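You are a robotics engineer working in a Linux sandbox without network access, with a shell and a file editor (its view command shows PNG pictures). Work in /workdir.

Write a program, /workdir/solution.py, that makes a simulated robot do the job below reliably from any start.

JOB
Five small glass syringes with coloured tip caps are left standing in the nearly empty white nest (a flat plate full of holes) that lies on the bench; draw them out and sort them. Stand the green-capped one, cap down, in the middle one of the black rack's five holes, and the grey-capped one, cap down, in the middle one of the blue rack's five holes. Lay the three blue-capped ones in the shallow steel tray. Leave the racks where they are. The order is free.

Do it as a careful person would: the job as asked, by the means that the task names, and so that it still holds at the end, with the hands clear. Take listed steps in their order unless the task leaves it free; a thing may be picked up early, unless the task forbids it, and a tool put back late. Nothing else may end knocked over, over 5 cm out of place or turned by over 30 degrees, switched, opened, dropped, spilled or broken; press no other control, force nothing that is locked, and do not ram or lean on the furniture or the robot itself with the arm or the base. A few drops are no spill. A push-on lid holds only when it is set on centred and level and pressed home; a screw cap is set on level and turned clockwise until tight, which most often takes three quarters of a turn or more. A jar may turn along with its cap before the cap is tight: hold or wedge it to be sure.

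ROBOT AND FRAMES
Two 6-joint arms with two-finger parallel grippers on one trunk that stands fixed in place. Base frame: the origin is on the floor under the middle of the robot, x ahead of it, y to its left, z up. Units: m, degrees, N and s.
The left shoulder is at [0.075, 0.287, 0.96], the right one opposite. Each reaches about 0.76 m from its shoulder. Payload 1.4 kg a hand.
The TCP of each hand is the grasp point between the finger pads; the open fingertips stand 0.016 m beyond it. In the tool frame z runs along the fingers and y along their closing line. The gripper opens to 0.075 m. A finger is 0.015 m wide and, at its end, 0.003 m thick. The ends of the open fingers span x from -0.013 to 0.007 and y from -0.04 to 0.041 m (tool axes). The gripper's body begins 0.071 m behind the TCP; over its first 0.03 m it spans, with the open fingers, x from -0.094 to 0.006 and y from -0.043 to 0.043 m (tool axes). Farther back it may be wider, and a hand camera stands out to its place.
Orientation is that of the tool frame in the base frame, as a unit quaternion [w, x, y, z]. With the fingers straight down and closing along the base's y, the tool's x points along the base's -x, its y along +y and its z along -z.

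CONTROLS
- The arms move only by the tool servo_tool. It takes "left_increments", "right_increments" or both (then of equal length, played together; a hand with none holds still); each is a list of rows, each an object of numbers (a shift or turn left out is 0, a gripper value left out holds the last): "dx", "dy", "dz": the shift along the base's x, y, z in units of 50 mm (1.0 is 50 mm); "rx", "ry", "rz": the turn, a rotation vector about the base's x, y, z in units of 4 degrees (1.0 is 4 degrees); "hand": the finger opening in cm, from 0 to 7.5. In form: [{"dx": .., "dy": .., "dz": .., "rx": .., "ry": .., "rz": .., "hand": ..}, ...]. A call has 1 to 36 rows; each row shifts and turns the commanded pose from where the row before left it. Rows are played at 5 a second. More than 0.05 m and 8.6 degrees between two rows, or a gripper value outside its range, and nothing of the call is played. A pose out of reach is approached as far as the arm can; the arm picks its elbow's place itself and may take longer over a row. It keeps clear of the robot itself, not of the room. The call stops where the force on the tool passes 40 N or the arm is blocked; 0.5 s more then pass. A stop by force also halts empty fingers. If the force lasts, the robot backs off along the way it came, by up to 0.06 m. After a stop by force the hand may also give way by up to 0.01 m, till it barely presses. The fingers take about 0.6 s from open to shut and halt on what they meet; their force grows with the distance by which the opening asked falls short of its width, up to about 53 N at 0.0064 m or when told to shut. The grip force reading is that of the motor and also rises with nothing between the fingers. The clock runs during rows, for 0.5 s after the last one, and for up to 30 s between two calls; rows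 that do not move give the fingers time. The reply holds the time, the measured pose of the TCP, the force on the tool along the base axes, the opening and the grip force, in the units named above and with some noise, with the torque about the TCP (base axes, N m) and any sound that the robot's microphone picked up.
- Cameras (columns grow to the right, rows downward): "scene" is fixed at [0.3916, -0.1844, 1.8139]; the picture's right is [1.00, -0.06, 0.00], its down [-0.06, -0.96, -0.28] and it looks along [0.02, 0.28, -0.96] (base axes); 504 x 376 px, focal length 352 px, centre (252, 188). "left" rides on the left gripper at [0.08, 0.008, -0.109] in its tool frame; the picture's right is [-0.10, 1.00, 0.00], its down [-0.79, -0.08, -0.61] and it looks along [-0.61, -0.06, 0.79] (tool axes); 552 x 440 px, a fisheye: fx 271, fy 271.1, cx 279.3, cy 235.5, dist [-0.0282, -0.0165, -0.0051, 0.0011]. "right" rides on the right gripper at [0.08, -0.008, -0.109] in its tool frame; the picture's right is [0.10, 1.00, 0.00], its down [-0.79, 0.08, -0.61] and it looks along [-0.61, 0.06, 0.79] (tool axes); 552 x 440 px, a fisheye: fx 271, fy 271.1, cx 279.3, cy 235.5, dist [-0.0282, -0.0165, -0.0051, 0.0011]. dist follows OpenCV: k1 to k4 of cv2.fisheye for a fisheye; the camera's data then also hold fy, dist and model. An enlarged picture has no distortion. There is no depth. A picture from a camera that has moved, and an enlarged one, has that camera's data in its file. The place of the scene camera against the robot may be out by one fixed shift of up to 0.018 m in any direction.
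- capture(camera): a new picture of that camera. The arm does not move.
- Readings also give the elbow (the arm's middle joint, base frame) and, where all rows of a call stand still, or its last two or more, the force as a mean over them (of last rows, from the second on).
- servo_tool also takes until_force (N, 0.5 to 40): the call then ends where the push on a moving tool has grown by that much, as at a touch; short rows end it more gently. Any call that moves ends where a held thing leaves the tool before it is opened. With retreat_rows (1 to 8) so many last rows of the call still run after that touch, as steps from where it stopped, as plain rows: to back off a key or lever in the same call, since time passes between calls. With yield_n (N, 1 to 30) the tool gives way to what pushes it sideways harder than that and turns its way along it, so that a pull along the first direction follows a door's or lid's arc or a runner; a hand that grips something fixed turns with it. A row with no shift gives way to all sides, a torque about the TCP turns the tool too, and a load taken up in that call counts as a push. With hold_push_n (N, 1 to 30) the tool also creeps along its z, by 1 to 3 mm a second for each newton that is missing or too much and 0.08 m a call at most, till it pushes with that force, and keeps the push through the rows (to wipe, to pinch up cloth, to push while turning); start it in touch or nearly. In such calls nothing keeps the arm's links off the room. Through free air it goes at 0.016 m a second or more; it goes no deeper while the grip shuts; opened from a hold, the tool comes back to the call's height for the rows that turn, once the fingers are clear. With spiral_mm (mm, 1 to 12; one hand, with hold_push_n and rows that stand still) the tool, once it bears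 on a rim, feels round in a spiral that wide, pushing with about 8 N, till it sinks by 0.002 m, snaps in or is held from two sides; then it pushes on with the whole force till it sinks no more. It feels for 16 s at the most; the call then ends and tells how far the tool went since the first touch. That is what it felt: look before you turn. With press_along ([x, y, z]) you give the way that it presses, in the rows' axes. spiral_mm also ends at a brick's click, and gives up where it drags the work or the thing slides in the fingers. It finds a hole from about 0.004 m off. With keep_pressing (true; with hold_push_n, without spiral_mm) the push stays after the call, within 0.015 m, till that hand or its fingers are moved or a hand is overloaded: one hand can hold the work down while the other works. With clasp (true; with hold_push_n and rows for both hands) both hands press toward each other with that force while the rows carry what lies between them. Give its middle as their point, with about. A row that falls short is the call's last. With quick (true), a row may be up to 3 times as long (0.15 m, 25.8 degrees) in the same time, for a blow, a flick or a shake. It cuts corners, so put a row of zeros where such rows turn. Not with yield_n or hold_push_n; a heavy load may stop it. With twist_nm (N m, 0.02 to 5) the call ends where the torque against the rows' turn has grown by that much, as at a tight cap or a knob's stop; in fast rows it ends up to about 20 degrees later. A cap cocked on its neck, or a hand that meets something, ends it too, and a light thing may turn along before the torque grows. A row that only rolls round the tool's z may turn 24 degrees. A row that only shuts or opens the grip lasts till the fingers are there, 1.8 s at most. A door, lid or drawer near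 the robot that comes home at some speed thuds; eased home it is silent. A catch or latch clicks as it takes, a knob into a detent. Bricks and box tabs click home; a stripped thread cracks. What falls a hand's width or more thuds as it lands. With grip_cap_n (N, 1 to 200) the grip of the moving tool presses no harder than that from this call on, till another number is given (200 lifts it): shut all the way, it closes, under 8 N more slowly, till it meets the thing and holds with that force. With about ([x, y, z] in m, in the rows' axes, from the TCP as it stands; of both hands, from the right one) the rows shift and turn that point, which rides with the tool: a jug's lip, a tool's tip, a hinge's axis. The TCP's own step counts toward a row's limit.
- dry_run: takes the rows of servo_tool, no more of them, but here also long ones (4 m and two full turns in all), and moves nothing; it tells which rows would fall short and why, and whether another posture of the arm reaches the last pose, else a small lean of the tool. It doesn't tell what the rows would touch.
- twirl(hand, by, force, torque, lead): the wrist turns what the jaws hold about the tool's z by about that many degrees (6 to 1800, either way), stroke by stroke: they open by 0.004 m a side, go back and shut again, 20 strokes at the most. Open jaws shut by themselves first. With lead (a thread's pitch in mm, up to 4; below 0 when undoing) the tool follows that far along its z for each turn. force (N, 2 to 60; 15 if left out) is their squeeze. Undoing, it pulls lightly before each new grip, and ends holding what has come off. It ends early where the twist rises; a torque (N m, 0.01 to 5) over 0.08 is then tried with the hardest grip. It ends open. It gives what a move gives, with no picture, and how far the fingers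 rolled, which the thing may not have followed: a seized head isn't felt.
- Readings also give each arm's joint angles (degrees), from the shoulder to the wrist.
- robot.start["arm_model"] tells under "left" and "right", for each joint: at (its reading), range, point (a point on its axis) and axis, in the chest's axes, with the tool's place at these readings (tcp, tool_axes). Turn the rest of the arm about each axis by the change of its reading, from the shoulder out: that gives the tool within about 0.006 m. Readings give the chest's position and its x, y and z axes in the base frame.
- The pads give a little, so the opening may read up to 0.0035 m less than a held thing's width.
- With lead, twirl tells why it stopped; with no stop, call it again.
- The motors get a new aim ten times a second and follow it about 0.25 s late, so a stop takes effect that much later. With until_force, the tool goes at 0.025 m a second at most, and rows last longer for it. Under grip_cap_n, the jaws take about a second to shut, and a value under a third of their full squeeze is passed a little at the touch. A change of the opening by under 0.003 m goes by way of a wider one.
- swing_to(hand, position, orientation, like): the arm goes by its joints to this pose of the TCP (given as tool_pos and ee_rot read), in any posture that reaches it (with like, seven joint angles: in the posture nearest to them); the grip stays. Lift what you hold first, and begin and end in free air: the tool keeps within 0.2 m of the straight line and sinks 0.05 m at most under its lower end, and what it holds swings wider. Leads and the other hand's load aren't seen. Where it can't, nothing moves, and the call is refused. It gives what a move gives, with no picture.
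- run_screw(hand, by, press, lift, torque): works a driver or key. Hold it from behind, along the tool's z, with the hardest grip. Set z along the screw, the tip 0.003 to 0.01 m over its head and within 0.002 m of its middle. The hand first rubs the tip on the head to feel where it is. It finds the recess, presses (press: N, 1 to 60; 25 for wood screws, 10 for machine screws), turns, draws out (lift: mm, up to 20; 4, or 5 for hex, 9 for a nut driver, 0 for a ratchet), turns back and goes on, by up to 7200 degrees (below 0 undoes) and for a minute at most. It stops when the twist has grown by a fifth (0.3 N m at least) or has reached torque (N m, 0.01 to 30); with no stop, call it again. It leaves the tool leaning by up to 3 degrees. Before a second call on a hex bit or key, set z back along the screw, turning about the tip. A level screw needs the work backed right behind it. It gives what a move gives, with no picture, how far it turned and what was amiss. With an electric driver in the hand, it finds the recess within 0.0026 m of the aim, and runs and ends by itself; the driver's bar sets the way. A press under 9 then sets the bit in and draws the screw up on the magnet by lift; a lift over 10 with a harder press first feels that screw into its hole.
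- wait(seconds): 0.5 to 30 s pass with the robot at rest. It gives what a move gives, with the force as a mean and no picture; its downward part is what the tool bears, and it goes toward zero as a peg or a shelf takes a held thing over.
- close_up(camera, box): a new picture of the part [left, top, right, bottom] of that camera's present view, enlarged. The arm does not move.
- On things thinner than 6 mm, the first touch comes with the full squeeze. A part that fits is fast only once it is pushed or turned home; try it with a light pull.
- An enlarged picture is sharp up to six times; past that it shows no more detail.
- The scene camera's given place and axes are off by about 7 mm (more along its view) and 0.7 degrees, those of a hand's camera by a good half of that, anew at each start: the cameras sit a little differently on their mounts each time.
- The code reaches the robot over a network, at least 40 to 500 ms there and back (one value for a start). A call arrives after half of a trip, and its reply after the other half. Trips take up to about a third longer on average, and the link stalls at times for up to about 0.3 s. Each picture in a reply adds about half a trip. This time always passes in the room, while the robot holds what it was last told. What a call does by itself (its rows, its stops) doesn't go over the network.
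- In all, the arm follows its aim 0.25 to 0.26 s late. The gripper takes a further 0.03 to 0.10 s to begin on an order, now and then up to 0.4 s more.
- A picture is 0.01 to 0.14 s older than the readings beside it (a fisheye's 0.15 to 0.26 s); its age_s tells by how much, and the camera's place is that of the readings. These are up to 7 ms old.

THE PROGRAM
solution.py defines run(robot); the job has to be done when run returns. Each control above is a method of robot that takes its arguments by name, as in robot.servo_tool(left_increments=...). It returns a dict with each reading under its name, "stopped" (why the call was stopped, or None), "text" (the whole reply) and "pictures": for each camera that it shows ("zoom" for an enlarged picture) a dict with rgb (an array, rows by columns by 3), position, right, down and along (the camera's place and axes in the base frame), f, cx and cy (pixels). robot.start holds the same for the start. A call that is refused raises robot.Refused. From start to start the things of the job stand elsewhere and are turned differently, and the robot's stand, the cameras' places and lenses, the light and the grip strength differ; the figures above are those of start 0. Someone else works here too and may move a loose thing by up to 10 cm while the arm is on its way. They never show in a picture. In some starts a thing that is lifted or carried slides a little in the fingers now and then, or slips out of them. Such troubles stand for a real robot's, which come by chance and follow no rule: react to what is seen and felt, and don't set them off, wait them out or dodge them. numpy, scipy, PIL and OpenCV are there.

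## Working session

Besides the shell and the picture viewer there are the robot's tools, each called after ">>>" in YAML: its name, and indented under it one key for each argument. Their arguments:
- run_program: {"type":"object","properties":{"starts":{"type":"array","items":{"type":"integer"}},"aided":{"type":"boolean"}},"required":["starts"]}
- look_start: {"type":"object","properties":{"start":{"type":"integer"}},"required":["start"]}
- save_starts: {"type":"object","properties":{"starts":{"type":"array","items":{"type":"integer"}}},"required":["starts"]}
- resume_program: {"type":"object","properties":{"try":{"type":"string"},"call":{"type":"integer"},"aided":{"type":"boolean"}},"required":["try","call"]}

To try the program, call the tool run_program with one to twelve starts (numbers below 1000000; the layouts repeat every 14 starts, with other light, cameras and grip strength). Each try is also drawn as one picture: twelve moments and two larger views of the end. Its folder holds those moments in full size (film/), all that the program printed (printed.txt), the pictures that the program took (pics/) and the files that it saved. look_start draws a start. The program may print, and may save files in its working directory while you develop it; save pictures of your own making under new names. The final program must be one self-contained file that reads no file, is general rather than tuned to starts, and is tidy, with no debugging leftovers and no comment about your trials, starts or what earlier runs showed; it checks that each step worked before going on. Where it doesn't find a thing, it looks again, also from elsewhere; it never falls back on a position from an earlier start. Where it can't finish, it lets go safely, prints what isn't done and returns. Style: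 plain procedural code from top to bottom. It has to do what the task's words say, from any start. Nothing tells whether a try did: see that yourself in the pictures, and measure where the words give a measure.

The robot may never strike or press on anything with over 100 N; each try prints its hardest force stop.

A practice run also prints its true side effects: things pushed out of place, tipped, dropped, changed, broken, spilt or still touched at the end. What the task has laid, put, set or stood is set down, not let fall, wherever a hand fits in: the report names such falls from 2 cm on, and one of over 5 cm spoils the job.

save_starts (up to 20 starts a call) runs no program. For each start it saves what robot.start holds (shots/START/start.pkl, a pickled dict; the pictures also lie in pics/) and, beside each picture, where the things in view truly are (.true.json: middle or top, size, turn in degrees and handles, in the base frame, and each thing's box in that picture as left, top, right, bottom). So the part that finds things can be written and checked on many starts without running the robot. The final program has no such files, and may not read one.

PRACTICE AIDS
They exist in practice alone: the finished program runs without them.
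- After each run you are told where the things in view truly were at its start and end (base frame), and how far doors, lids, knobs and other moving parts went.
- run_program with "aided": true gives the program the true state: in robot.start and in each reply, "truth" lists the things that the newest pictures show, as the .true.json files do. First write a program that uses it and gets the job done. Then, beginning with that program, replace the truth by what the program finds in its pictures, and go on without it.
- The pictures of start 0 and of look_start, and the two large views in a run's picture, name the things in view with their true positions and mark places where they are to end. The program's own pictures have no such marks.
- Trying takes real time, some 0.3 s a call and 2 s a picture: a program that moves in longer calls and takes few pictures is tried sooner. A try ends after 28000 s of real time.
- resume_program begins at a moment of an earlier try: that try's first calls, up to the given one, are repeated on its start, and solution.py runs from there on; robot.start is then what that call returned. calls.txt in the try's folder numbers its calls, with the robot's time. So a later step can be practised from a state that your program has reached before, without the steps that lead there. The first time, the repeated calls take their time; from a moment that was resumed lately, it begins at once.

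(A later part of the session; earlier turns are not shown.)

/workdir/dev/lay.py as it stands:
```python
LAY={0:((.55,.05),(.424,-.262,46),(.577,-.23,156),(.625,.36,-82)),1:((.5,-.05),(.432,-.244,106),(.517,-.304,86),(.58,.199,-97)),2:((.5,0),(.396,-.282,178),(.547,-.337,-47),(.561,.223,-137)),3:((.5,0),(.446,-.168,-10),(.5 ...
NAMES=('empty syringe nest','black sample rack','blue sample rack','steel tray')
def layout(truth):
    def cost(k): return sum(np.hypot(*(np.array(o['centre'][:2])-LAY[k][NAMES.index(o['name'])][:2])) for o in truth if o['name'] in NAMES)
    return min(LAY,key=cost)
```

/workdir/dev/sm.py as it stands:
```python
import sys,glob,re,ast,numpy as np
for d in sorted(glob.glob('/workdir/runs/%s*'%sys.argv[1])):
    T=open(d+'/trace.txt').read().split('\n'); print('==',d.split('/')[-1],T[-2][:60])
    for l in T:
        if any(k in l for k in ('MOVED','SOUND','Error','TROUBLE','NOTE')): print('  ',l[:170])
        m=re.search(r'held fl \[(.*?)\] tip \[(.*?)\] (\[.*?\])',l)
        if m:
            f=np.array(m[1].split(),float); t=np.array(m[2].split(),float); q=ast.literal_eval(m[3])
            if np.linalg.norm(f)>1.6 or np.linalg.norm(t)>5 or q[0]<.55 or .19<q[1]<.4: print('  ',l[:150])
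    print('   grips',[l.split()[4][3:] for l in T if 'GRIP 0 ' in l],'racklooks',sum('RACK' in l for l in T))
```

```bash
cd /workdir; cat dev/p4.py; cat dev/dbg.py
```

```text
# ---------------------------------------------------------------- the job

def above(name, height, x=0.0, y=0.0):
    return apply(places[name], (x, y, height))


def park(robot, hand):
    """Fold the arm away to its side, clear of the bench and the scene camera's view."""
    point = arms[hand]["base"] + (0.163, 0.163 * SIDE[hand], 0.04)
    move(robot, hand, aim(hand, point, 0.09), straight=False)


def view_from(robot, hand, name, back, height, degrees, swing=0.0):
    """Take the hand to a lookout so far before and above a thing."""
    middle = above(name, height)
    point = middle - back * outward(hand, middle, swing)
    move(robot, hand, aim(hand, point, least_pitch(hand, [point], degrees, swing), swing), straight=False)


def spot(robot, names):
    """Find the places of things in the scene camera; racks and nest are confirmed enlarged."""
    picture = robot.capture(camera="scene")["pictures"]["scene"]
    scene = dict(picture, pose=camera_pose(picture))
    for name in names:
        if name == "tray":
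            score, place = tray_candidates(scene, *WORK_AREA)[0]
            if score > 0.3:
                places[name] = place
            continue
        half, top, find = (0.15, RING_TOP, find_nest) if name == "nest" else (0.09, RACK_TOP, find_rack)
        guesses = nest_candidates(scene) if name == "nest" else [
            place for _, place in rack_candidates(scene, name, *WORK_AREA)]
        for guess in guesses:
            box = box_round(scene, corners(guess, half, half, top))
            view = dict(robot.close_up(camera="scene", box=box)["pictures"]["zoom"], pose=scene["pose"])
            fitted = find(moved(view, inv(guess)))
            if fitted is not None:
                place = scene["pose"] @ inv(fitted["pose"])
                places[name] = on_bench(*place[:2, 3], yaw_of(place))
                break


def calibrate(robot, hand):
    """Find out how the camera sits on the hand, from the fingertips seen against the nest."""
    arm = arms[hand]
    arm["opening"] = 0.04
    for back in (0.15, 0.13, 0.17, 0.11):
        view_from(robot, hand, "nest", back, 0.13, 25)
        view = look(robot, hand, corners(true_pose(hand) @ frame((0, 0, -0.02)), 0.02, 0.035, 0.04))
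        view["pose"] = arm["given_mount"]
        found = find_fingertips(view, arm["width"])
        if found is None:
            continue
        eye, spread = view["pose"][:3, 3], np.array([0.004] * 3 + [0.007] * 3)

        def errors(x):
            return np.r_[(project(moved(view, nudge(x * spread, eye)), found[0]) - found[1]).ravel(), x]

        fit = least_squares(errors, np.zeros(6))
        if norm(fit.fun) < 5:
            arm.update(mount=nudge(fit.x * spread, eye) @ view["pose"], calibrated=True)
            return
    raise RuntimeError(f"the {hand} fingertips were not seen")


def watch_nest(robot, hand, points):
    """Look closely at part of the nest and correct the arm by it: the view in the nest's frame."""
    view = track_nest(moved(look(robot, hand, points), inv(places["nest"])))
    if view is None:
        raise RuntimeError("the nest is not where it was")
    adopt(hand, "nest", view)
    return view


def survey(robot, hand, colour):
    """Find the nest and the syringes in it, from further lookouts if none of the colour shows."""
    arms[hand]["opening"] = 0.075
    for back, height, swing in ((0.07, 0.15, 0), (0.07, 0.15, 0.35), (0.07, 0.15, -0.35), (0.12, 0.2, 0)):
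        view_from(robot, hand, "nest", back, height, 35, swing)
        view = find_nest(moved(look(robot, hand), inv(places["nest"])))
        if view is None:
            continue
        adopt(hand, "nest", view)
        stock = take_stock(watch_nest(robot, hand, corners(places["nest"], 0.1, 0.085, RING_TOP)))
        if colour in stock.values():
            return stock
    raise RuntimeError(f"no {colour} cap was seen in the nest")


def clearance(hand, pose, flanges):
    """The least gap between the hand's fingers or camera and syringes standing with their flanges there."""
    balls = [(x, side * (PICK_OPENING / 2 + radius), z, radius) for side in (-1, 1)
             for x, z, radius in ((0.004, 0.014, 0.002), (-0.011, 0.014, 0.002), (0.002, -0.005, 0.004),
                                  (-0.02, 0.0, 0.004), (0.0, -0.025, 0.007))]
    balls = np.array(balls + [(*arms[hand]["mount"][:3, 3], 0.018)])
    gaps = apply(pose, balls[:, :3])[:, None] - np.reshape(flanges, (-1, 3))
    beside = np.maximum(norm(gaps[..., :2], axis=2) - FLANGE_RADIUS, 0)
    return (np.hypot(beside, np.maximum(gaps[..., 2], 0)) - balls[:, 3:]).min(initial=1)


def plan_pick(hand, stock, colour, target):
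    """Choose the hole, and the hand's lean and swing, that keep best clear of the other syringes."""
    flanges = {hole: above("nest", FLANGE_AT, *HOLES[hole, :2]) for hole in stock}
    ends = [above(target, FLANGE_AT + RACK_TOP + 0.015)] if target != "tray" else []
    plans = []
    for hole in (hole for hole in stock if stock[hole] == colour):
        others = [flanges[other] for other in stock if other != hole]
        for swing in (0, 0.25, -0.25):
            points = [flanges[hole], flanges[hole] + (0, 0, 0.04)] + ends
            pitch = least_pitch(hand, points, 40 if target == "tray" else 33, swing, GRIP)
            gap = clearance(hand, aim(hand, flanges[hole], pitch, swing, GRIP), others)
            away = norm(flanges[hole] - arms[hand]["base"])
            plans.append((min(gap, 0.005) - 0.006 * abs(swing) - 0.01 * away, hole, pitch, swing))
    return max(plans)[1:]


def pick(robot, hand, colour, target):
    """Grip a syringe of the colour by its flange and draw it out of the nest."""
    arm, stock = arms[hand], survey(robot, hand, colour)
    hole, pitch, swing = plan_pick(hand, stock, colour, target)

    def over_hole(rise):
        return above("nest", FLANGE_AT + rise, *HOLES[hole, :2])

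    def watch():
        return watch_nest(robot, hand, corners(places["nest"] @ frame(HOLES[hole] * (1, 1, 0)), 0.045, 0.045, 0.07))

    arm["opening"] = PICK_OPENING
    move(robot, hand, aim(hand, over_hole(0.04), pitch, swing, GRIP))
    if not any(seen == stock.get(other) == colour for other, seen in take_stock(watch()).items()):
        raise RuntimeError(f"the {colour} cap did not show from close by")
    for rise, leeway in ((0.028, (0.004, 0.0015, 0.004)), (0, (0.002, 0.0006, 0.002))):
        for attempt in range(6):
            move(robot, hand, shifted(hand, GRIP, over_hole(rise)) if attempt or not rise
                 else aim(hand, over_hole(rise), pitch, swing, GRIP), stride=0.01)
            watch()
            miss = apply(inv(true_pose(hand)), over_hole(rise)) - GRIP
            if (abs(miss) < leeway).all():
                break
        if (abs(miss) > 2.5 * np.array(leeway)).any():
            raise RuntimeError("the hand did not settle on the syringe")
    set_opening(robot, hand, 0)
    if not 0.009 < arm["width"] < 0.019:
        raise RuntimeError("the fingers did not close on the syringe")
    view = dict(watch(), pose=arm["mount"])
    flange, up = apply(inv(true_pose(hand)), over_hole(0)) * (1, 0, 1), true_pose(hand)[2, :3]
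    arm["held"] = dict(gripped=flange, flange=flange, tip=flange - FLANGE_AT * up, up=up, pitch=pitch,
                       pattern=upright_patch(view, flange, up, 0.009, 0.004)[0])
    withdraw(robot, hand)
    watch_held(hand, look(robot, hand, held_corners(hand)))


def withdraw(robot, hand):
    """Rise straight up till the hand and what it holds are over everything on the bench."""
    pose = true_pose(hand)
    point = apply(pose, GRIP)
    top = np.r_[point[:2], BENCH + FLANGE_AT + CARRY_HEIGHT]
    if point[2] < top[2] - 0.035:
        move(robot, hand, shifted(hand, GRIP, point + (0, 0, 0.035)), stride=0.008)
    pitch = least_pitch(hand, [top], np.degrees(np.arccos(-pose[2, 2])), 0, GRIP)
    move(robot, hand, aim(hand, top, pitch, 0, GRIP))


def carry(robot, hand, point):
    """Take the held flange to a point, leaning further than at the pick only where the reach needs it."""
    held = arms[hand]["held"]
    pitch = least_pitch(hand, [point], np.degrees(held["pitch"]), 0, held["flange"])
    move(robot, hand, aim(hand, point, pitch, 0, held["flange"]))


def held_corners(hand):
    held = arms[hand]["held"]
    return np.vstack([corners(true_pose(hand) @ frame(held[end] - (0, 0, 0.012)), 0.012, 0.015, 0.024)
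                      for end in ("flange", "tip")])


def watch_held(hand, view, spans=(0.006, 0.02)):
    """Update how the syringe sits in the fingers, searching for its tip within the spans."""
    held, view = arms[hand]["held"], dict(view, pose=arms[hand]["mount"])
    shift, match = flange_shift(view, held)
    if match > 0.58:
        held.update(flange=held["gripped"] + shift, tip=held["tip"] + held["gripped"] + shift - held["flange"])
    best = 0.3
    for span in spans:
        tip, clearness = find_tip(view, held["flange"], held["tip"], span)
        if clearness > best:
            held["tip"], best = tip, clearness + 0.12
        if clearness > 0.5:
            break
    held["q"] = match, best - 0.12


def locate(robot, hand, name):
    """Carry the syringe to a lookout before its rack or tray, and find that afresh: the view from there."""
    for back, rise, sideways in ((0.03, 0, 0), (0.08, 0.04, 0), (0.05, 0.02, 0.06), (0.05, 0.02, -0.06)):
        middle = above(name, FLANGE_AT + CARRY_HEIGHT + rise)
        carry(robot, hand, middle - back * outward(hand, middle) + sideways * outward(hand, middle, np.pi / 2))
        view = look(robot, hand)
        area = middle[:2] - 0.21, middle[:2] + 0.21
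        if name == "tray":
            score, place = tray_candidates(view, *area)[0]
            if score > 0.45:
                places[name] = place
                return view
            continue
        for _, guess in rack_candidates(view, name, *area)[:2]:
            fitted = find_rack(moved(look(robot, hand, corners(guess, 0.085, 0.04, RACK_TOP)), inv(guess)))
            if fitted is not None:
                adopt(hand, name, fitted)
                return view
    raise RuntimeError(f"the {name} was not found")


def watch_rack(robot, hand, name, points):
    """Look at the rack and some points together and correct the arm by it: the view in the rack's frame."""
    view = look(robot, hand, np.vstack([corners(places[name], 0.074, 0.028, RACK_TOP), points]))
    view = track_rack(moved(view, inv(places[name])))
    if view is None:
        raise RuntimeError(f"the {name} is not where it was")
    adopt(hand, name, view)
    return view


def hanging(hand, point):
    """A pose in which the held syringe hangs with its tip at a point, as upright as the reach allows."""
    held = arms[hand]["held"]
    ends = [point + (0, 0, FLANGE_AT), point + (0, 0, FLANGE_AT - RACK_TOP)]
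    pose = aim(hand, point, least_pitch(hand, ends, np.degrees(held["pitch"]), 0, held["flange"]), 0, held["tip"])
    axis = pose[:3, :3] @ unit(held["flange"] - held["tip"])
    turn = unit(np.cross(axis, (0, 0, 1))) * np.arccos(min(axis[2], 1))
    for part in (1, 0.75, 0.5, 0.25):
        righted = nudge(np.r_[0, 0, 0, part * turn], point) @ pose
        if reachable(hand, righted, 0.05):
            return righted
    return pose


def stand_in_rack(robot, hand, name):
    """Lower the cap into the rack's middle hole, steering by the picture, and let go at the bottom."""
    held, entered = arms[hand]["held"], False
    locate(robot, hand, name)
    carry(robot, hand, above(name, FLANGE_AT + CARRY_HEIGHT))
    watch_held(hand, look(robot, hand, held_corners(hand)))
    move(robot, hand, hanging(hand, above(name, RACK_TOP + 0.015)))
    for _ in range(24):
        watch_held(hand, watch_rack(robot, hand, name, held_corners(hand)), () if entered else (0.004, 0.012))
        tip, flange = apply(inv(places[name]) @ true_pose(hand), [held["tip"], held["flange"]])
        entered = entered or tip[2] < RACK_TOP - 0.004 and norm(tip[:2]) < 0.003
        if entered and tip[2] < RACK_FLOOR + 0.003:
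            break
        if entered:
            height = max(tip[2] - 0.013, RACK_FLOOR + 0.001)
            move(robot, hand, shifted(hand, held["flange"], above(name, height + FLANGE_AT)), stride=0.004)
            continue
        if tip[2] < RACK_TOP + 0.007 and norm(tip[:2]) < 0.0009:
            height = RACK_TOP - 0.007
        else:
            height = RACK_TOP + 0.004
        move(robot, hand, shifted(hand, held["tip"], above(name, height)), stride=0.004)
    else:
        raise RuntimeError(f"the cap did not go into the {name}")
    let_go(robot, hand)
    watch_rack(robot, hand, name, above(name, FLANGE_AT + 0.02))


def let_go(robot, hand):
    arms[hand]["held"] = None
    set_opening(robot, hand, PICK_OPENING)
    withdraw(robot, hand)


def lay_down(robot, hand, foot):
    """Set the cap down at foot and swing the flange down beyond it, so that the syringe lies."""
    held, out = arms[hand]["held"], outward(hand, foot)
    pitch = least_pitch(hand, [foot + 0.07 * out + (0, 0, height) for height in (0.02, 0.07)], 15, 0, held["flange"])
    start = aim(hand, foot, pitch, 0, held["tip"])
    move(robot, hand, frame((0, 0, 0.012)) @ start)
    first = np.arcsin((apply(start, held["flange"]) - foot) @ out / FLANGE_AT)
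    arc = [foot + FLANGE_AT * (np.sin(tilt) * out + (0, 0, np.cos(tilt))) + 0.005 * (tilt - first) * out
           for tilt in np.linspace(first, np.radians(73), 7)]
    move(robot, hand, *[aim(hand, point, pitch, 0, held["flange"]) for point in arc], stride=0.006)
    let_go(robot, hand)


def caps_in_tray(view):
    return apply(places["tray"], find_caps(moved(view, inv(places["tray"])), "blue", -TRAY_HALF, TRAY_HALF))


def free_spot(hand, caps):
    """Where in the tray to set a cap down, so that syringe and fingers keep clear of the walls and the others."""
    axes = np.array([outward(hand, above("tray", 0), swing) for swing in (0, np.pi / 2)])
    feet = apply(places["tray"], level_grid(-TRAY_HALF, TRAY_HALF, TRAY_FLOOR + CAP_RADIUS, 0.003).reshape(-1, 3))
    outline = feet[:, None] + [(-0.003, 0), (0.02, 0), (0.045, 0), (0.078, -0.016), (0.078, 0.016)] @ axes
    local = apply(inv(places["tray"]), outline)[..., :2]
    walls = (TRAY_HALF - TRAY_WALL - abs(local)).min((1, 2))
    others = (caps[:, None] + np.outer(np.linspace(-0.01, 0.055, 8), axes[0])).reshape(-1, 3)
    gaps = norm(outline[:, :, None] - others, axis=3).min((1, 2), initial=1)
    return feet[(np.minimum(walls, 0.012) + 0.6 * np.minimum(gaps, 0.02) - 0.03 * norm(local.mean(1), axis=1)).argmax()]


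def lay_in_tray(robot, hand):
    view = locate(robot, hand, "tray")
    foot = free_spot(hand, arms[hand].get("caps", np.zeros((0, 3))))
    carry(robot, hand, foot + (0, 0, FLANGE_AT + CARRY_HEIGHT))
    watch_held(hand, look(robot, hand, held_corners(hand)))
    lay_down(robot, hand, foot)
    view_from(robot, hand, "tray", 0.0, 0.15, 20)
    arms[hand]["caps"] = caps_in_tray(look(robot, hand))


def sort_one(robot, hand, colour, target):
    if not arms[hand]["calibrated"]:
        calibrate(robot, hand)
    if not arms[hand]["held"]:
        pick(robot, hand, colour, target)
    if target == "tray":
        lay_in_tray(robot, hand)
    else:
        stand_in_rack(robot, hand, target)


def run(robot):
    for hand in SIDE:
        start_arm(robot, hand)
        park(robot, hand)
    spot(robot, ("nest", "black rack", "blue rack", "tray"))
    last = None
    for colour, target in JOBS:
        hand = "left" if target == "tray" else "right"
        if last not in (None, hand):
            park(robot, last)
        last = hand
        for attempt in range(3):
            try:
                sort_one(robot, hand, colour, target)
                break
            except (RuntimeError, robot.Refused) as trouble:
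                note(f"{colour} cap: {trouble}")
                if arms[hand]["held"]:
                    withdraw(robot, hand)
                else:
                    let_go(robot, hand)
                    park(robot, hand)
                    spot(robot, ("nest", "black rack", "blue rack", "tray"))
    park(robot, last)




# ---- dev logging
import pickle, traceback, time, copy
np.set_printoptions(precision=1, suppress=True, linewidth=170)
LOG=[]; SEEN={}; OUT=open('trace.txt','w'); STATE=dict(n=0,t=0,truth=None)
def say(*a): print(STATE['n'],'%.0fs'%STATE['t'],*a,file=OUT,flush=True)
def mm(x): return (np.asarray(x)*1000).round(1)
class Spy:
    def __init__(s,r): s.r=r; s.start=r.start; s.Refused=r.Refused
    def __getattr__(s,name):
        def f(**kw):
            r=getattr(s.r,name)(**kw); STATE['n']+=1; STATE['t']=r.get('clock',STATE['t']); STATE['reply']=r
            if r.get('truth'):
                STATE['truth']=r['truth']
                for o in r['truth']:
                    if 'centre' in o and any(k in o['name'] for k in ('sample rack','steel tray','empty syringe nest','sample pot')):
                        old=SEEN.get(o['name']); SEEN[o['name']]=np.array(o['centre'])
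                        if old is not None and norm(old-o['centre'])>.0025: say('MOVED',o['name'],mm(o['centre']-old))
            if 'sound' in r['text'].lower() or 'heard' in r['text'].lower(): say('SOUND',[l for l in r['text'].split('\n') if 'sound' in l.lower() or 'heard' in l.lower()])
            return r
        return f
def wrap(name,after):
    f=globals()[name]
    def g(*a,**k):
        r=f(*a,**k); after(r,*a,**k); return r
    globals()[name]=g
def tr(key):
    return [(o['centre'],o['tilt'],o['foot_top_z'][0]) for o in STATE['truth'] or [] if key in o['name'] and 'centre' in o]
def _look(r,robot,hand,points=None):
    LOG.append(dict(n=STATE['n'],hand=hand,view=r,arm=copy.deepcopy({k:v for k,v in arms[hand].items() if k!='lens'}),places=dict(places),truth=STATE['reply'].get('truth')))
def _move(r,robot,hand,*goals,**k):
    say('  move',hand[0],'goal',mm(goals[-1][:3,3]),'err',mm(true_pose(hand)[:3,3]-goals[-1][:3,3]),'dq',np.degrees(arms[hand]['joints']+arms[hand]['offsets']-joints_for(hand,goals[-1])).round(2).tolist(),'w',arms[hand]['width'])
def _adopt(r,hand,name,view): say('  adopt',name,'tcp',mm(true_pose(hand)[:3,3]),'off',np.degrees(arms[hand]['offsets']),'place',mm(places[name][:2,3]),'%.1f'%np.degrees(yaw_of(places[name])),*view.get('q',()))
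def _held(r,hand,view,*a):
    h=arms[hand]['held']; say('  held fl',mm(h['flange']-h['gripped']),'tip',mm(h['tip']-h['gripped']+FLANGE_AT*h['up']),[round(float(x),2) for x in h['q']],[t for t in tr('capped') if norm(t[0]-apply(true_pose(hand),h['flange']/2+h['tip']/2))<.03],*[('RACK',mm(apply(inv(places[k])@true_pose(hand),h['tip'])).tolist()) for k in places if 'rack' in k and norm(places[k][:2,3]-true_pose(hand)[:2,3])<.02])
wrap('look',_look); wrap('move',_move); wrap('adopt',_adopt); wrap('watch_held',_held)
wrap('caps_in_tray',lambda r,*a: say('NOTE caps',mm(r[:,:2]).tolist()) if len(r)!=sum(t[1]>60 for t in tr('blue capped')) else 0)
def note(x): say('TROUBLE',x,STATE['reply']['text'][-200:].replace('\n',' ') if 'stopped' in x or 'slipped' in x else ''); print(x)
wrap('take_stock',lambda r,v: say('STOCK',{int(k):c for k,c in r.items()}))
wrap('plan_pick',lambda r,*a: say('PLAN',int(r[0]),np.degrees(r[1:])))
wrap('calibrate',lambda r,robot,hand: say('CAL',hand,mm(apply(arms[hand]['given_mount']@inv(arms[hand]['mount']),FINGERTIP))))
wrap('set_opening',lambda r,robot,hand,o: say('GRIP',o,arms[hand]['width'],STATE['reply'][hand+'_finger_force']))
wrap('spot',lambda r,*a: say('SPOT',{k:(mm(p[:2,3]).tolist(),round(np.degrees(yaw_of(p)))) for k,p in places.items()}))
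_run=run
def run(robot):
    try: _run(Spy(robot))
    except Exception: say(traceback.format_exc()); print(traceback.format_exc()[-100:])
    pickle.dump(LOG,open('log.pkl','wb'))
```

>>> run_program:
  starts: [9,10,11,12,13,214,327,438]
  aided: false

```text
start 9: the program ran to its end; ended at 264 s after 167 calls; force stops 0; side effects: none; picture: runs/017_start9/film.png
truly, at the start (base frame, m): green capped syringe middle [0.425, -0.128, 0.832], turned -90.0 degrees; black sample rack hole 3 top [0.425, -0.385, 0.805], turned 156.0 degrees; grey capped syringe middle [0.475, -0.111, 0.832], turned -90.0 degrees; blue sample rack hole 3 top [0.5, -0.24, 0.805], turned 121.0 degrees; blue capped syringe middle [0.425, -0.024, 0.832], turned -90.0 degrees; steel tray middle [0.495, 0.185, 0.809], turned 151.0 degrees; blue capped syringe middle [0.455, -0.007, 0.832], turned -90.0 degrees; blue capped syringe middle [0.485, -0.024, 0.832], turned -90.0 degrees; empty syringe nest middle [0.45, -0.05, 0.808], turned -90.0 degrees; blue sample rack middle [0.5, -0.24, 0.817], turned 121.0 degrees; black sample rack middle [0.425, -0.385, 0.817], turned 156.0 degrees; green start button middle [0.58, 0.568, 0.86], slid to -0.0 (shut 0.0, open 0.004); batch record pad middle [0.36, 0.65, 0.804], turned -87.0 degrees; pre-inked stamp middle [0.485, 0.62, 0.833], turned -84.0 degrees; green pot lid middle [0.625, -0.38, 0.879], turned -90.0 degrees; quality sample pot middle [0.625, -0.38, 0.841], turned -90.0 degrees
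truly, at the end (base frame, m): green capped syringe middle [0.424, -0.386, 0.837], turned -118.0 degrees; black sample rack hole 3 top [0.425, -0.385, 0.805], turned 156.0 degrees; grey capped syringe middle [0.5, -0.24, 0.837], turned -102.0 degrees; blue sample rack hole 3 top [0.5, -0.24, 0.805], turned 121.0 degrees; blue capped syringe middle [0.489, 0.179, 0.81], turned 54.0 degrees; steel tray middle [0.495, 0.185, 0.809], turned 151.0 degrees; blue capped syringe middle [0.491, 0.148, 0.81], turned 50.0 degrees; blue capped syringe middle [0.498, 0.194, 0.81], turned -103.0 degrees; black sample rack middle [0.425, -0.385, 0.817], turned 156.0 degrees; blue sample rack middle [0.5, -0.24, 0.817], turned 121.0 degrees; nest stops switch middle [0.362, -0.835, 0.888], turned to -45.0 degrees (shut -45.0, open 45.0); green pot lid middle [0.625, -0.38, 0.879], turned -90.0 degrees; quality sample pot middle [0.625, -0.38, 0.841], turned -90.0 degrees
truly, parts that move: green start button slides from 0 (shut) to 4 (open) mm: -0 at the start, -0 to -0 on the way, -0 at the end; check scale tare button slides from 0 (shut) to 2 (open) mm: -0 at the start, -0 to -0 on the way, -0 at the end; red emergency stop button slides from 0 (shut) to 7 (open) mm: 0 at the start, 0 to 0 on the way, 0 at the end; row lifter switch turns from -45 (shut) to 45 (open) degrees: 45 at the start, 45 to 45 on the way, 45 at the end; leak tester lid turns from 0 (shut) to 105 (open) degrees: -0 at the start, -0 to -0 on the way, -0 at the end; nest stops switch turns from -45 (shut) to 45 (open) degrees: -45 at the start, -45 to -45 on the way, -45 at the end

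start 10: the program ran to its end; ended at 285 s after 193 calls; force stops 0; side effects: none; picture: runs/017_start10/film.png
truly, at the start (base frame, m): green capped syringe middle [0.575, -0.078, 0.832], turned -90.0 degrees; black sample rack hole 3 top [0.472, -0.291, 0.805], turned 144.0 degrees; grey capped syringe middle [0.625, -0.061, 0.832], turned -90.0 degrees; blue sample rack hole 3 top [0.658, -0.231, 0.805], turned -106.0 degrees; blue capped syringe middle [0.575, 0.026, 0.832], turned -90.0 degrees; steel tray middle [0.518, 0.271, 0.809], turned 82.0 degrees; blue capped syringe middle [0.605, 0.043, 0.832], turned -90.0 degrees; blue capped syringe middle [0.635, 0.026, 0.832], turned -90.0 degrees; black sample rack middle [0.472, -0.291, 0.817], turned 144.0 degrees; empty syringe nest middle [0.6, 0.0, 0.808], turned -90.0 degrees; blue sample rack middle [0.658, -0.231, 0.817], turned -106.0 degrees
truly, at the end (base frame, m): green capped syringe middle [0.471, -0.291, 0.837], turned -112.0 degrees; black sample rack hole 3 top [0.472, -0.291, 0.805], turned 144.0 degrees; grey capped syringe middle [0.656, -0.232, 0.837], turned -106.0 degrees; blue sample rack hole 3 top [0.657, -0.231, 0.805], turned -106.0 degrees; blue capped syringe middle [0.514, 0.309, 0.81], turned -87.0 degrees; steel tray middle [0.518, 0.271, 0.809], turned 82.0 degrees; blue capped syringe middle [0.501, 0.234, 0.81], turned -99.0 degrees; blue capped syringe middle [0.511, 0.276, 0.81], turned -94.0 degrees; black sample rack middle [0.472, -0.291, 0.817], turned 144.0 degrees; batch record pad middle [0.51, 0.7, 0.804], turned -87.0 degrees
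truly, parts that move: row lifter switch turns from -45 (shut) to 45 (open) degrees: 45 at the start, 45 to 45 on the way, 45 at the end; nest stops switch turns from -45 (shut) to 45 (open) degrees: -45 at the start, -45 to -45 on the way, -45 at the end; green start button slides from 0 (shut) to 4 (open) mm: -0 at the start, -0 to -0 on the way, -0 at the end; left cupboard door turns from 0 (shut) to 100 (open) degrees: 0 at the start, 0 to 0 on the way, 0 at the end

start 11: the program ran to its end; ended at 301 s after 211 calls; force stops 0; side effects: none; picture: runs/017_start11/film.png
truly, at the start (base frame, m): green capped syringe middle [0.525, -0.028, 0.832], turned -90.0 degrees; black sample rack hole 3 top [0.431, -0.186, 0.805], turned -86.0 degrees; grey capped syringe middle [0.575, -0.011, 0.832], turned -90.0 degrees; blue sample rack hole 3 top [0.631, -0.143, 0.805], turned -22.0 degrees; blue capped syringe middle [0.525, 0.076, 0.832], turned -90.0 degrees; steel tray middle [0.512, 0.26, 0.809], turned -89.0 degrees; blue capped syringe middle [0.555, 0.093, 0.832], turned -90.0 degrees; blue capped syringe middle [0.585, 0.076, 0.832], turned -90.0 degrees; black sample rack middle [0.431, -0.186, 0.817], turned -86.0 degrees; empty syringe nest middle [0.55, 0.05, 0.808], turned -90.0 degrees; blue sample rack middle [0.631, -0.143, 0.817], turned -22.0 degrees
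truly, at the end (base frame, m): green capped syringe middle [0.43, -0.186, 0.837], turned -104.0 degrees; black sample rack hole 3 top [0.431, -0.186, 0.805], turned -86.0 degrees; grey capped syringe middle [0.632, -0.143, 0.837], turned -104.0 degrees; blue sample rack hole 3 top [0.631, -0.143, 0.805], turned -22.0 degrees; blue capped syringe middle [0.5, 0.308, 0.81], turned -87.0 degrees; steel tray middle [0.512, 0.26, 0.809], turned -89.0 degrees; blue capped syringe middle [0.511, 0.231, 0.81], turned -99.0 degrees; blue capped syringe middle [0.506, 0.264, 0.81], turned -94.0 degrees; row lifter switch middle [0.462, -0.645, 0.888], turned to 45.0 degrees (shut -45.0, open 45.0); nest stops switch middle [0.462, -0.735, 0.888], turned to -45.0 degrees (shut -45.0, open 45.0); black sample rack middle [0.431, -0.186, 0.817], turned -86.0 degrees
truly, parts that move: row lifter switch turns from -45 (shut) to 45 (open) degrees: 45 at the start, 45 to 45 on the way, 45 at the end; nest stops switch turns from -45 (shut) to 45 (open) degrees: -45 at the start, -45 to -45 on the way, -45 at the end; red emergency stop button slides from 0 (shut) to 7 (open) mm: 0 at the start, 0 to 0 on the way, 0 at the end; blue reset button slides from 0 (shut) to 4 (open) mm: -0 at the start, -0 to -0 on the way, -0 at the end; right cupboard door turns from 0 (shut) to 100 (open) degrees: 0 at the start, 0 to 0 on the way, 0 at the end; green start button slides from 0 (shut) to 4 (open) mm: -0 at the start, -0 to -0 on the way, -0 at the end

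start 12: the program ran to its end; ended at 431 s after 223 calls; force stops 0; side effects: none; picture: runs/017_start12/film.png
truly, at the start (base frame, m): green capped syringe middle [0.475, -0.128, 0.832], turned -90.0 degrees; black sample rack hole 3 top [0.411, -0.403, 0.805], turned 47.0 degrees; grey capped syringe middle [0.525, -0.111, 0.832], turned -90.0 degrees; blue sample rack hole 3 top [0.564, -0.252, 0.805], turned -135.0 degrees; blue capped syringe middle [0.475, -0.024, 0.832], turned -90.0 degrees; steel tray middle [0.536, 0.268, 0.809], turned -103.0 degrees; blue capped syringe middle [0.505, -0.007, 0.832], turned -90.0 degrees; blue capped syringe middle [0.535, -0.024, 0.832], turned -90.0 degrees; black sample rack middle [0.411, -0.403, 0.817], turned 47.0 degrees; blue sample rack middle [0.564, -0.252, 0.817], turned -135.0 degrees; empty syringe nest middle [0.5, -0.05, 0.808], turned -90.0 degrees; green pot lid middle [0.675, -0.38, 0.879], turned -90.0 degrees; quality sample pot middle [0.675, -0.38, 0.841], turned -90.0 degrees
truly, at the end (base frame, m): green capped syringe middle [0.412, -0.403, 0.837], turned -129.0 degrees; black sample rack hole 3 top [0.411, -0.403, 0.805], turned 47.0 degrees; grey capped syringe middle [0.563, -0.253, 0.837], turned -106.0 degrees; blue sample rack hole 3 top [0.564, -0.252, 0.805], turned -135.0 degrees; blue capped syringe middle [0.524, 0.263, 0.81], turned -91.0 degrees; steel tray middle [0.536, 0.268, 0.809], turned -103.0 degrees; blue capped syringe middle [0.534, 0.289, 0.81], turned -87.0 degrees; blue capped syringe middle [0.517, 0.216, 0.81], turned -98.0 degrees; black sample rack middle [0.411, -0.403, 0.817], turned 47.0 degrees; batch record pad middle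 [0.41, 0.65, 0.804], turned -87.0 degrees; pre-inked stamp middle [0.535, 0.62, 0.833], turned -84.0 degrees; blue sample rack middle [0.564, -0.252, 0.817], turned -135.0 degrees
truly, parts that move: green start button slides from 0 (shut) to 4 (open) mm: -0 at the start, -0 to -0 on the way, -0 at the end; row lifter switch turns from -45 (shut) to 45 (open) degrees: 45 at the start, 45 to 45 on the way, 45 at the end; red emergency stop button slides from 0 (shut) to 7 (open) mm: 0 at the start, 0 to 0 on the way, 0 at the end; nest stops switch turns from -45 (shut) to 45 (open) degrees: -45 at the start, -45 to -45 on the way, -45 at the end; front conveyor belt slides from -1 (shut) to 1 (open) mm: 0 at the start, 0 to 0 on the way, 0 at the end; leak tester lid turns from 0 (shut) to 105 (open) degrees: -0 at the start, -0 to -0 on the way, -0 at the end

start 13: the program ran to its end; ended at 312 s after 171 calls; force stops 0; side effects: none; picture: runs/017_start13/film.png
truly, at the start (base frame, m): green capped syringe middle [0.475, -0.078, 0.832], turned -90.0 degrees; black sample rack hole 3 top [0.418, -0.34, 0.805], turned -174.0 degrees; grey capped syringe middle [0.525, -0.061, 0.832], turned -90.0 degrees; blue sample rack hole 3 top [0.45, -0.182, 0.805], turned -19.0 degrees; blue capped syringe middle [0.475, 0.026, 0.832], turned -90.0 degrees; steel tray middle [0.471, 0.282, 0.809], turned 41.0 degrees; blue capped syringe middle [0.505, 0.043, 0.832], turned -90.0 degrees; blue capped syringe middle [0.535, 0.026, 0.832], turned -90.0 degrees; blue sample rack middle [0.45, -0.182, 0.817], turned -19.0 degrees; black sample rack middle [0.418, -0.34, 0.817], turned -174.0 degrees; empty syringe nest middle [0.5,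 0.0, 0.808], turned -90.0 degrees; green pot lid middle [0.675, -0.33, 0.879], turned -90.0 degrees
truly, at the end (base frame, m): green capped syringe middle [0.418, -0.34, 0.837], turned -125.0 degrees; black sample rack hole 3 top [0.418, -0.34, 0.805], turned -174.0 degrees; grey capped syringe middle [0.449, -0.181, 0.837], turned -84.0 degrees; blue sample rack hole 3 top [0.45, -0.182, 0.805], turned -19.0 degrees; blue capped syringe middle [0.458, 0.278, 0.81], turned -94.0 degrees; steel tray middle [0.471, 0.282, 0.809], turned 41.0 degrees; blue capped syringe middle [0.473, 0.307, 0.81], turned -94.0 degrees; blue capped syringe middle [0.475, 0.291, 0.81], turned -97.0 degrees; black sample rack middle [0.418, -0.34, 0.817], turned -174.0 degrees; row lifter switch middle [0.412, -0.695, 0.888], turned to 45.0 degrees (shut -45.0, open 45.0); batch record pad middle [0.41, 0.7, 0.804], turned -87.0 degrees; blue sample rack middle [0.45, -0.182, 0.817], turned -19.0 degrees; pre-inked stamp middle [0.535, 0.67, 0.833], turned -84.0 degrees
truly, parts that move: row lifter switch turns from -45 (shut) to 45 (open) degrees: 45 at the start, 45 to 45 on the way, 45 at the end; red emergency stop button slides from 0 (shut) to 7 (open) mm: 0 at the start, 0 to 0 on the way, 0 at the end; nest stops switch turns from -45 (shut) to 45 (open) degrees: -45 at the start, -45 to -45 on the way, -45 at the end; blue reset button slides from 0 (shut) to 4 (open) mm: -0 at the start, -0 to -0 on the way, -0 at the end; green start button slides from 0 (shut) to 4 (open) mm: -0 at the start, -0 to -0 on the way, -0 at the end; left cupboard door turns from 0 (shut) to 100 (open) degrees: 0 at the start, 0 to 0 on the way, 0 at the end

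start 214: the program ran to its end; ended at 335 s after 185 calls; force stops 0; side effects: none; picture: runs/017_start214/film.png
truly, at the start (base frame, m): green capped syringe middle [0.425, -0.128, 0.832], turned -90.0 degrees; black sample rack hole 3 top [0.377, -0.383, 0.805], turned 101.0 degrees; grey capped syringe middle [0.475, -0.111, 0.832], turned -90.0 degrees; blue sample rack hole 3 top [0.472, -0.308, 0.805], turned -84.0 degrees; blue capped syringe middle [0.425, -0.024, 0.832], turned -90.0 degrees; steel tray middle [0.5, 0.278, 0.809], turned 20.0 degrees; blue capped syringe middle [0.455, -0.007, 0.832], turned -90.0 degrees; blue capped syringe middle [0.485, -0.024, 0.832], turned -90.0 degrees; black sample rack middle [0.377, -0.383, 0.817], turned 101.0 degrees; empty syringe nest middle [0.45, -0.05, 0.808], turned -90.0 degrees; blue sample rack middle [0.472, -0.308, 0.817], turned -84.0 degrees; green pot lid middle [0.625, -0.38, 0.879], turned -90.0 degrees; quality sample pot middle [0.625, -0.38, 0.841], turned -90.0 degrees
truly, at the end (base frame, m): green capped syringe middle [0.376, -0.382, 0.837], turned -124.0 degrees; black sample rack hole 3 top [0.377, -0.383, 0.805], turned 101.0 degrees; grey capped syringe middle [0.472, -0.309, 0.837], turned -116.0 degrees; blue sample rack hole 3 top [0.472, -0.308, 0.805], turned -84.0 degrees; blue capped syringe middle [0.485, 0.276, 0.81], turned -93.0 degrees; steel tray middle [0.5, 0.278, 0.809], turned 20.0 degrees; blue capped syringe middle [0.525, 0.274, 0.818], turned 55.0 degrees; blue capped syringe middle [0.508, 0.288, 0.81], turned -90.0 degrees; black sample rack middle [0.377, -0.383, 0.817], turned 101.0 degrees; batch record pad middle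 [0.36, 0.65, 0.804], turned -87.0 degrees; blue sample rack middle [0.472, -0.308, 0.817], turned -84.0 degrees; pre-inked stamp middle [0.485, 0.62, 0.833], turned -84.0 degrees; green start button middle [0.58, 0.568, 0.86], slid to -0.0 (shut 0.0, open 0.004); green pot lid middle [0.625, -0.38, 0.879], turned -90.0 degrees; quality sample pot middle [0.625, -0.38, 0.841], turned -90.0 degrees; leak tester lid middle [0.626, 0.64, 0.914], turned to -0.0 degrees (shut 0.0, open 105.0)
truly, parts that move: green start button slides from 0 (shut) to 4 (open) mm: -0 at the start, -0 to -0 on the way, -0 at the end; red emergency stop button slides from 0 (shut) to 7 (open) mm: 0 at the start, 0 to 0 on the way, 0 at the end; row lifter switch turns from -45 (shut) to 45 (open) degrees: 45 at the start, 45 to 45 on the way, 45 at the end; leak tester lid turns from 0 (shut) to 105 (open) degrees: -0 at the start, -0 to -0 on the way, -0 at the end

start 327: the program ran to its end; ended at 248 s after 163 calls; force stops 0; side effects: none; picture: runs/017_start327/film.png
truly, at the start (base frame, m): green capped syringe middle [0.475, -0.128, 0.832], turned -90.0 degrees; black sample rack hole 3 top [0.398, -0.25, 0.805], turned -139.0 degrees; grey capped syringe middle [0.525, -0.111, 0.832], turned -90.0 degrees; blue sample rack hole 3 top [0.581, -0.329, 0.805], turned -77.0 degrees; blue capped syringe middle [0.475, -0.024, 0.832], turned -90.0 degrees; steel tray middle [0.42, 0.234, 0.809], turned -45.0 degrees; blue capped syringe middle [0.505, -0.007, 0.832], turned -90.0 degrees; blue capped syringe middle [0.535, -0.024, 0.832], turned -90.0 degrees; black sample rack middle [0.398, -0.25, 0.817], turned -139.0 degrees; empty syringe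 nest middle [0.5, -0.05, 0.808], turned -90.0 degrees; blue sample rack middle [0.581, -0.329, 0.817], turned -77.0 degrees
truly, at the end (base frame, m): green capped syringe middle [0.397, -0.25, 0.837], turned -104.0 degrees; black sample rack hole 3 top [0.398, -0.25, 0.805], turned -139.0 degrees; grey capped syringe middle [0.58, -0.329, 0.837], turned -115.0 degrees; blue sample rack hole 3 top [0.581, -0.329, 0.805], turned -77.0 degrees; blue capped syringe middle [0.403, 0.24, 0.81], turned -99.0 degrees; steel tray middle [0.42, 0.234, 0.809], turned -45.0 degrees; blue capped syringe middle [0.413, 0.204, 0.81], turned -101.0 degrees; blue capped syringe middle [0.42, 0.221, 0.81], turned 67.0 degrees; batch record pad middle [0.41, 0.65, 0.804], turned -87.0 degrees; black sample rack middle [0.398, -0.25, 0.817], turned -139.0 degrees; pre-inked stamp middle [0.535, 0.62, 0.833], turned -84.0 degrees; red emergency stop button middle [0.507, -0.745, 0.907], slid to 0.0 (shut 0.0, open 0.007); blue sample rack middle [0.581, -0.329, 0.817], turned -77.0 degrees; green start button middle [0.63, 0.568, 0.86], slid to -0.0 (shut 0.0, open 0.004)
truly, parts that move: green start button slides from 0 (shut) to 4 (open) mm: -0 at the start, -0 to -0 on the way, -0 at the end; row lifter switch turns from -45 (shut) to 45 (open) degrees: 45 at the start, 45 to 45 on the way, 45 at the end; red emergency stop button slides from 0 (shut) to 7 (open) mm: 0 at the start, 0 to 0 on the way, 0 at the end; nest stops switch turns from -45 (shut) to 45 (open) degrees: -45 at the start, -45 to -45 on the way, -45 at the end; left cupboard door turns from 0 (shut) to 100 (open) degrees: 0 at the start, 0 to 0 on the way, 0 at the end; front conveyor belt slides from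 -1 (shut) to 1 (open) mm: 0 at the start, 0 to 0 on the way, 0 at the end

start 438: the program ran to its end; ended at 288 s after 191 calls; force stops 0; side effects: none; picture: runs/017_start438/film.png
truly, at the start (base frame, m): green capped syringe middle [0.425, -0.128, 0.832], turned -90.0 degrees; black sample rack hole 3 top [0.377, -0.383, 0.805], turned 101.0 degrees; grey capped syringe middle [0.475, -0.111, 0.832], turned -90.0 degrees; blue sample rack hole 3 top [0.472, -0.308, 0.805], turned -84.0 degrees; blue capped syringe middle [0.425, -0.024, 0.832], turned -90.0 degrees; steel tray middle [0.5, 0.278, 0.809], turned 20.0 degrees; blue capped syringe middle [0.455, -0.007, 0.832], turned -90.0 degrees; blue capped syringe middle [0.485, -0.024, 0.832], turned -90.0 degrees; empty syringe nest middle [0.45, -0.05, 0.808], turned -90.0 degrees; blue sample rack middle [0.472, -0.308, 0.817], turned -84.0 degrees; black sample rack middle [0.377, -0.383, 0.817], turned 101.0 degrees; green pot lid middle [0.625, -0.38, 0.879], turned -90.0 degrees; quality sample pot middle [0.625, -0.38, 0.841], turned -90.0 degrees
truly, at the end (base frame, m): green capped syringe middle [0.377, -0.383, 0.837], turned -131.0 degrees; black sample rack hole 3 top [0.377, -0.383, 0.805], turned 101.0 degrees; grey capped syringe middle [0.471, -0.308, 0.837], turned -116.0 degrees; blue sample rack hole 3 top [0.472, -0.308, 0.805], turned -84.0 degrees; blue capped syringe middle [0.488, 0.273, 0.81], turned -92.0 degrees; steel tray middle [0.5, 0.278, 0.809], turned 20.0 degrees; blue capped syringe middle [0.506, 0.287, 0.81], turned 74.0 degrees; blue capped syringe middle [0.515, 0.306, 0.81], turned -85.0 degrees; black sample rack middle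 [0.377, -0.383, 0.817], turned 101.0 degrees; batch record pad middle [0.36, 0.65, 0.804], turned -87.0 degrees; blue sample rack middle [0.472, -0.308, 0.817], turned -84.0 degrees; pre-inked stamp middle [0.485, 0.62, 0.833], turned -84.0 degrees; green start button middle [0.58, 0.568, 0.86], slid to -0.0 (shut 0.0, open 0.004); check scale tare button middle [0.334, 0.805, 0.819], slid to -0.0 (shut 0.0, open 0.002); green pot lid middle [0.625, -0.38, 0.879], turned -90.0 degrees; quality sample pot middle [0.625, -0.38, 0.841], turned -90.0 degrees
truly, parts that move: green start button slides from 0 (shut) to 4 (open) mm: -0 at the start, -0 to -0 on the way, -0 at the end; check scale tare button slides from 0 (shut) to 2 (open) mm: -0 at the start, -0 to -0 on the way, -0 at the end; red emergency stop button slides from 0 (shut) to 7 (open) mm: 0 at the start, 0 to 0 on the way, 0 at the end; row lifter switch turns from -45 (shut) to 45 (open) degrees: 45 at the start, 45 to 45 on the way, 45 at the end; leak tester lid turns from 0 (shut) to 105 (open) degrees: -0 at the start, -0 to -0 on the way, -0 at the end
```

```bash
cd /workdir; python dev/sm.py 017; grep -H "TROUBLE\|NOTE\|SOUND" runs/017_*/trace.txt; ls runs/017_start214 runs/017_start214/film; cat dev/v.py dev/lg.py
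```

```text
== 017_start10 193 285s   move l goal [223.1 463.  999.9] err [1.1 0.8 4.1]
   123 169s   held fl [0. 0. 0.] tip [-0.5  0.7  0.5] [0.44, 0.63] []
   127 176s   held fl [0. 0. 0.] tip [-0.4  0.7  0.4] [0.33, 0.76] []
   134 191s NOTE caps [[496.2, 276.0]]
   163 236s NOTE caps [[497.1, 277.7], [486.2, 238.8]]
   192 281s NOTE caps [[496.7, 276.2], [500.0, 307.7], [486.0, 237.6]]
   grips ['154', '15', '15', '152', '157'] racklooks 20
== 017_start11 211 301s   move l goal [223.2 463.  999.9] err [-1.6  0.3  0
   144 200s NOTE caps [[477.5, 269.5]]
   183 255s NOTE caps [[482.8, 238.1], [477.8, 269.3]]
   210 297s NOTE caps [[482.9, 236.4], [478.1, 267.7], [472.5, 309.3]]
   grips ['15', '156', '155', '156', '148'] racklooks 24
== 017_start12 223 431s   move l goal [ 223.   463.  1000.1] err [1.3 2.1 4
   156 292s NOTE caps [[514.7, 268.6]]
   186 346s   held fl [ 0. -0.  0.] tip [-0.3 -0.8  0.3] [0.37, 0.72] []
   193 364s NOTE caps [[524.3, 290.2], [514.7, 265.2]]
   222 426s NOTE caps [[508.0, 223.8], [524.1, 293.5], [514.6, 268.5]]
   grips ['155', '153', '156', '156', '157'] racklooks 24
== 017_start13 171 312s   move l goal [223.1 463.  999.9] err [-0.8  0.8  1
   43 81s   held fl [0. 0. 0.] tip [ 0.2  0.1 -0.1] [0.75, 0.33] [] ('RACK', [1.6, 0.1, 26.6])
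   120 213s NOTE caps [[433.7, 285.8]]
   134 236s   held fl [0. 0. 0.] tip [-0.9 -0.4  0.8] [0.49, 0.71] []
   138 243s   held fl [0. 0. 0.] tip [-0.9 -0.4  0.8] [0.49, 0.66] []
   145 260s NOTE caps [[433.4, 283.6], [447.8, 305.5]]
   159 283s   held fl [0. 0. 0.] tip [-0.9 -0.7  0.7] [0.44, 0.71] []
   170 307s NOTE caps [[451.6, 295.7], [433.6, 282.6], [449.1, 311.1]]
   grips ['16', '153', '155', '155', '155'] racklooks 19
== 017_start214 185 334s   move l goal [ 223.1  463.  1000. ] err [0.4 0.4 1
   115 199s   held fl [ 0. -0.  0.] tip [-0.4 -0.   0.3] [0.54, 0.65] []
   122 216s NOTE caps [[458.8, 283.3]]
   140 248s   held fl [-0. -0. -0.] tip [-1.9 -0.8  1.5] [0.54, 0.62] []
   147 265s NOTE caps [[459.2, 280.8], [469.0, 304.9]]
   184 330s NOTE caps [[529.3, 256.3], [457.4, 279.3], [480.4, 289.5]]
   grips ['154', '154', '151', '156', '156'] racklooks 16
== 017_start327 163 248s   move l goal [ 223.1  462.9 1000.1] err [1.4 0.6 1
   112 164s NOTE caps [[373.4, 247.1]]
   137 204s NOTE caps [[373.7, 246.0], [384.9, 223.3]]
   151 223s   held fl [0. 0. 0.] tip [-0.9  0.4  0.7] [0.42, 0.75] []
   162 244s NOTE caps [[375.6, 250.4], [392.3, 230.9], [386.9, 219.0]]
   grips ['156', '156', '154', '157', '156'] racklooks 15
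== 017_start438 191 288s   move l goal [ 222.9  463.  1000. ] err [-2.7  0.6
   124 183s NOTE caps [[464.0, 278.6]]
   142 210s   held fl [0. 0. 0.] tip [-0.3  0.8  0.3] [0.34, 0.64] []
   149 225s NOTE caps [[463.9, 276.6], [481.6, 296.8]]
   183 269s   held fl [ 0.1 -0.   0.1] tip [-1.4  1.1  1.3] [0.44, 0.64] []
   190 284s NOTE caps [[463.5, 275.0], [482.4, 291.6], [490.8, 304.8]]
   grips ['159', '158', '152', '153', '155'] racklooks 13
== 017_start9 167 264s   move l goal [ 223.   463.1 1000.1] err [0.4 0.4 2
   31 54s   held fl [ 0.4 -0.   0.5] tip [0.4 0.1 0.5] [0.77, 0.38] [] ('RACK', [-0.4, 0.8, 38.8])
   33 56s   held fl [ 0.4 -0.   0.6] tip [0.4 0.3 0.5] [0.82, 0.31] [] ('RACK', [-0.3, 0.6, 27.1])
   106 167s NOTE caps [[458.8, 196.0]]
   131 208s NOTE caps [[458.9, 195.1], [468.1, 172.5]]
   166 260s NOTE caps [[468.1, 202.4], [459.2, 189.5], [462.2, 159.8]]
   grips ['153', '154', '153', '158', '157'] racklooks 12
runs/017_start10/trace.txt:134 191s NOTE caps [[496.2, 276.0]]
runs/017_start10/trace.txt:163 236s NOTE caps [[497.1, 277.7], [486.2, 238.8]]
runs/017_start10/trace.txt:192 281s NOTE caps [[496.7, 276.2], [500.0, 307.7], [486.0, 237.6]]
runs/017_start11/trace.txt:144 200s NOTE caps [[477.5, 269.5]]
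runs/017_start11/trace.txt:183 255s NOTE caps [[482.8, 238.1], [477.8, 269.3]]
runs/017_start11/trace.txt:210 297s NOTE caps [[482.9, 236.4], [478.1, 267.7], [472.5, 309.3]]
runs/017_start12/trace.txt:156 292s NOTE caps [[514.7, 268.6]]
runs/017_start12/trace.txt:193 364s NOTE caps [[524.3, 290.2], [514.7, 265.2]]
runs/017_start12/trace.txt:222 426s NOTE caps [[508.0, 223.8], [524.1, 293.5], [514.6, 268.5]]
runs/017_start13/trace.txt:120 213s NOTE caps [[433.7, 285.8]]
runs/017_start13/trace.txt:145 260s NOTE caps [[433.4, 283.6], [447.8, 305.5]]
runs/017_start13/trace.txt:170 307s NOTE caps [[451.6, 295.7], [433.6, 282.6], [449.1, 311.1]]
runs/017_start214/trace.txt:122 216s NOTE caps [[458.8, 283.3]]
runs/017_start214/trace.txt:147 265s NOTE caps [[459.2, 280.8], [469.0, 304.9]]
runs/017_start214/trace.txt:184 330s NOTE caps [[529.3, 256.3], [457.4, 279.3], [480.4, 289.5]]
runs/017_start327/trace.txt:112 164s NOTE caps [[373.4, 247.1]]
runs/017_start327/trace.txt:137 204s NOTE caps [[373.7, 246.0], [384.9, 223.3]]
runs/017_start327/trace.txt:162 244s NOTE caps [[375.6, 250.4], [392.3, 230.9], [386.9, 219.0]]
runs/017_start438/trace.txt:124 183s NOTE caps [[464.0, 278.6]]
runs/017_start438/trace.txt:149 225s NOTE caps [[463.9, 276.6], [481.6, 296.8]]
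runs/017_start438/trace.txt:190 284s NOTE caps [[463.5, 275.0], [482.4, 291.6], [490.8, 304.8]]
runs/017_start9/trace.txt:106 167s NOTE caps [[458.8, 196.0]]
runs/017_start9/trace.txt:131 208s NOTE caps [[458.9, 195.1], [468.1, 172.5]]
runs/017_start9/trace.txt:166 260s NOTE caps [[468.1, 202.4], [459.2, 189.5], [462.2, 159.8]]
runs/017_start214:
calls.txt
film
film.png
log.pkl
pics
printed.txt
solution.py
trace.txt

runs/017_start214/film:
00_0s.png
01_17s.png
02_48s.png
03_67s.png
04_87s.png
05_111s.png
06_133s.png
07_169s.png
08_202s.png
09_239s.png
10_297s.png
11_335s.png
import sys
args=sys.argv[1:]; __name__='x'
exec(open('/workdir/dev/lg.py').read())
ims=[];names=[];cache={}
for a in args[2:]:
    r,ns=a.split(':'); L=cache.setdefault(r,load(r))
    for n in ns.split(','):
        v=L[int(n)]['view']['rgb']; ims.append(v[::-1,::-1].copy() if L[int(n)]['hand'] in SIDE else v); names.append(r+':'+n)
show(ims,int(args[0]),int(args[1]),names=names)
import pickle,sys,glob,cv2,numpy as np
exec(open('/workdir/dev/p1.py').read()); exec(open('/workdir/dev/p2.py').read()); exec(open('/workdir/dev/p3.py').read()); exec(open('/workdir/dev/p4.py').read())
exec(open('/workdir/dev/lay.py').read())
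np.set_printoptions(precision=2,suppress=True,linewidth=170)
def load(r):
    d=glob.glob('/workdir/runs/'+(r.replace('/','_start') if '/' in r else r+'*'))[0]
    return {e['n']:e for e in pickle.load(open(d+'/log.pkl','rb'))}
def show(ims,cols=3,size=420,out='/workdir/pics/a.png',names=None):
    rows=(len(ims)+cols-1)//cols; M=np.zeros((rows*size,cols*size,3),np.uint8)
    for i,im in enumerate(ims):
        im=np.asarray(im)
        if im.ndim==2: im=np.dstack([im]*3)
        im=np.clip(im,0,255).astype(np.uint8); s=size/max(im.shape[:2]); im=cv2.resize(im,(min(size,int(im.shape[1]*s)),min(size,int(im.shape[0]*s))),interpolation=cv2.INTER_AREA if s<1 else cv2.INTER_CUBIC)
        if names: cv2.putText(im,str(names[i]),(3,14),0,.5,(255,255,0),1)
        M[i//cols*size:i//cols*size+im.shape[0],i%cols*size:i%cols*size+im.shape[1]]=im
    cv2.imwrite(out,M[...,::-1])
if __name__=='__main__':
    L=load(sys.argv[1]); ns=[int(a) for a in sys.argv[4:]]
    show([L[n]['view']['rgb'][::-1,::-1].copy() for n in ns],int(sys.argv[2]),int(sys.argv[3]),names=ns)
```

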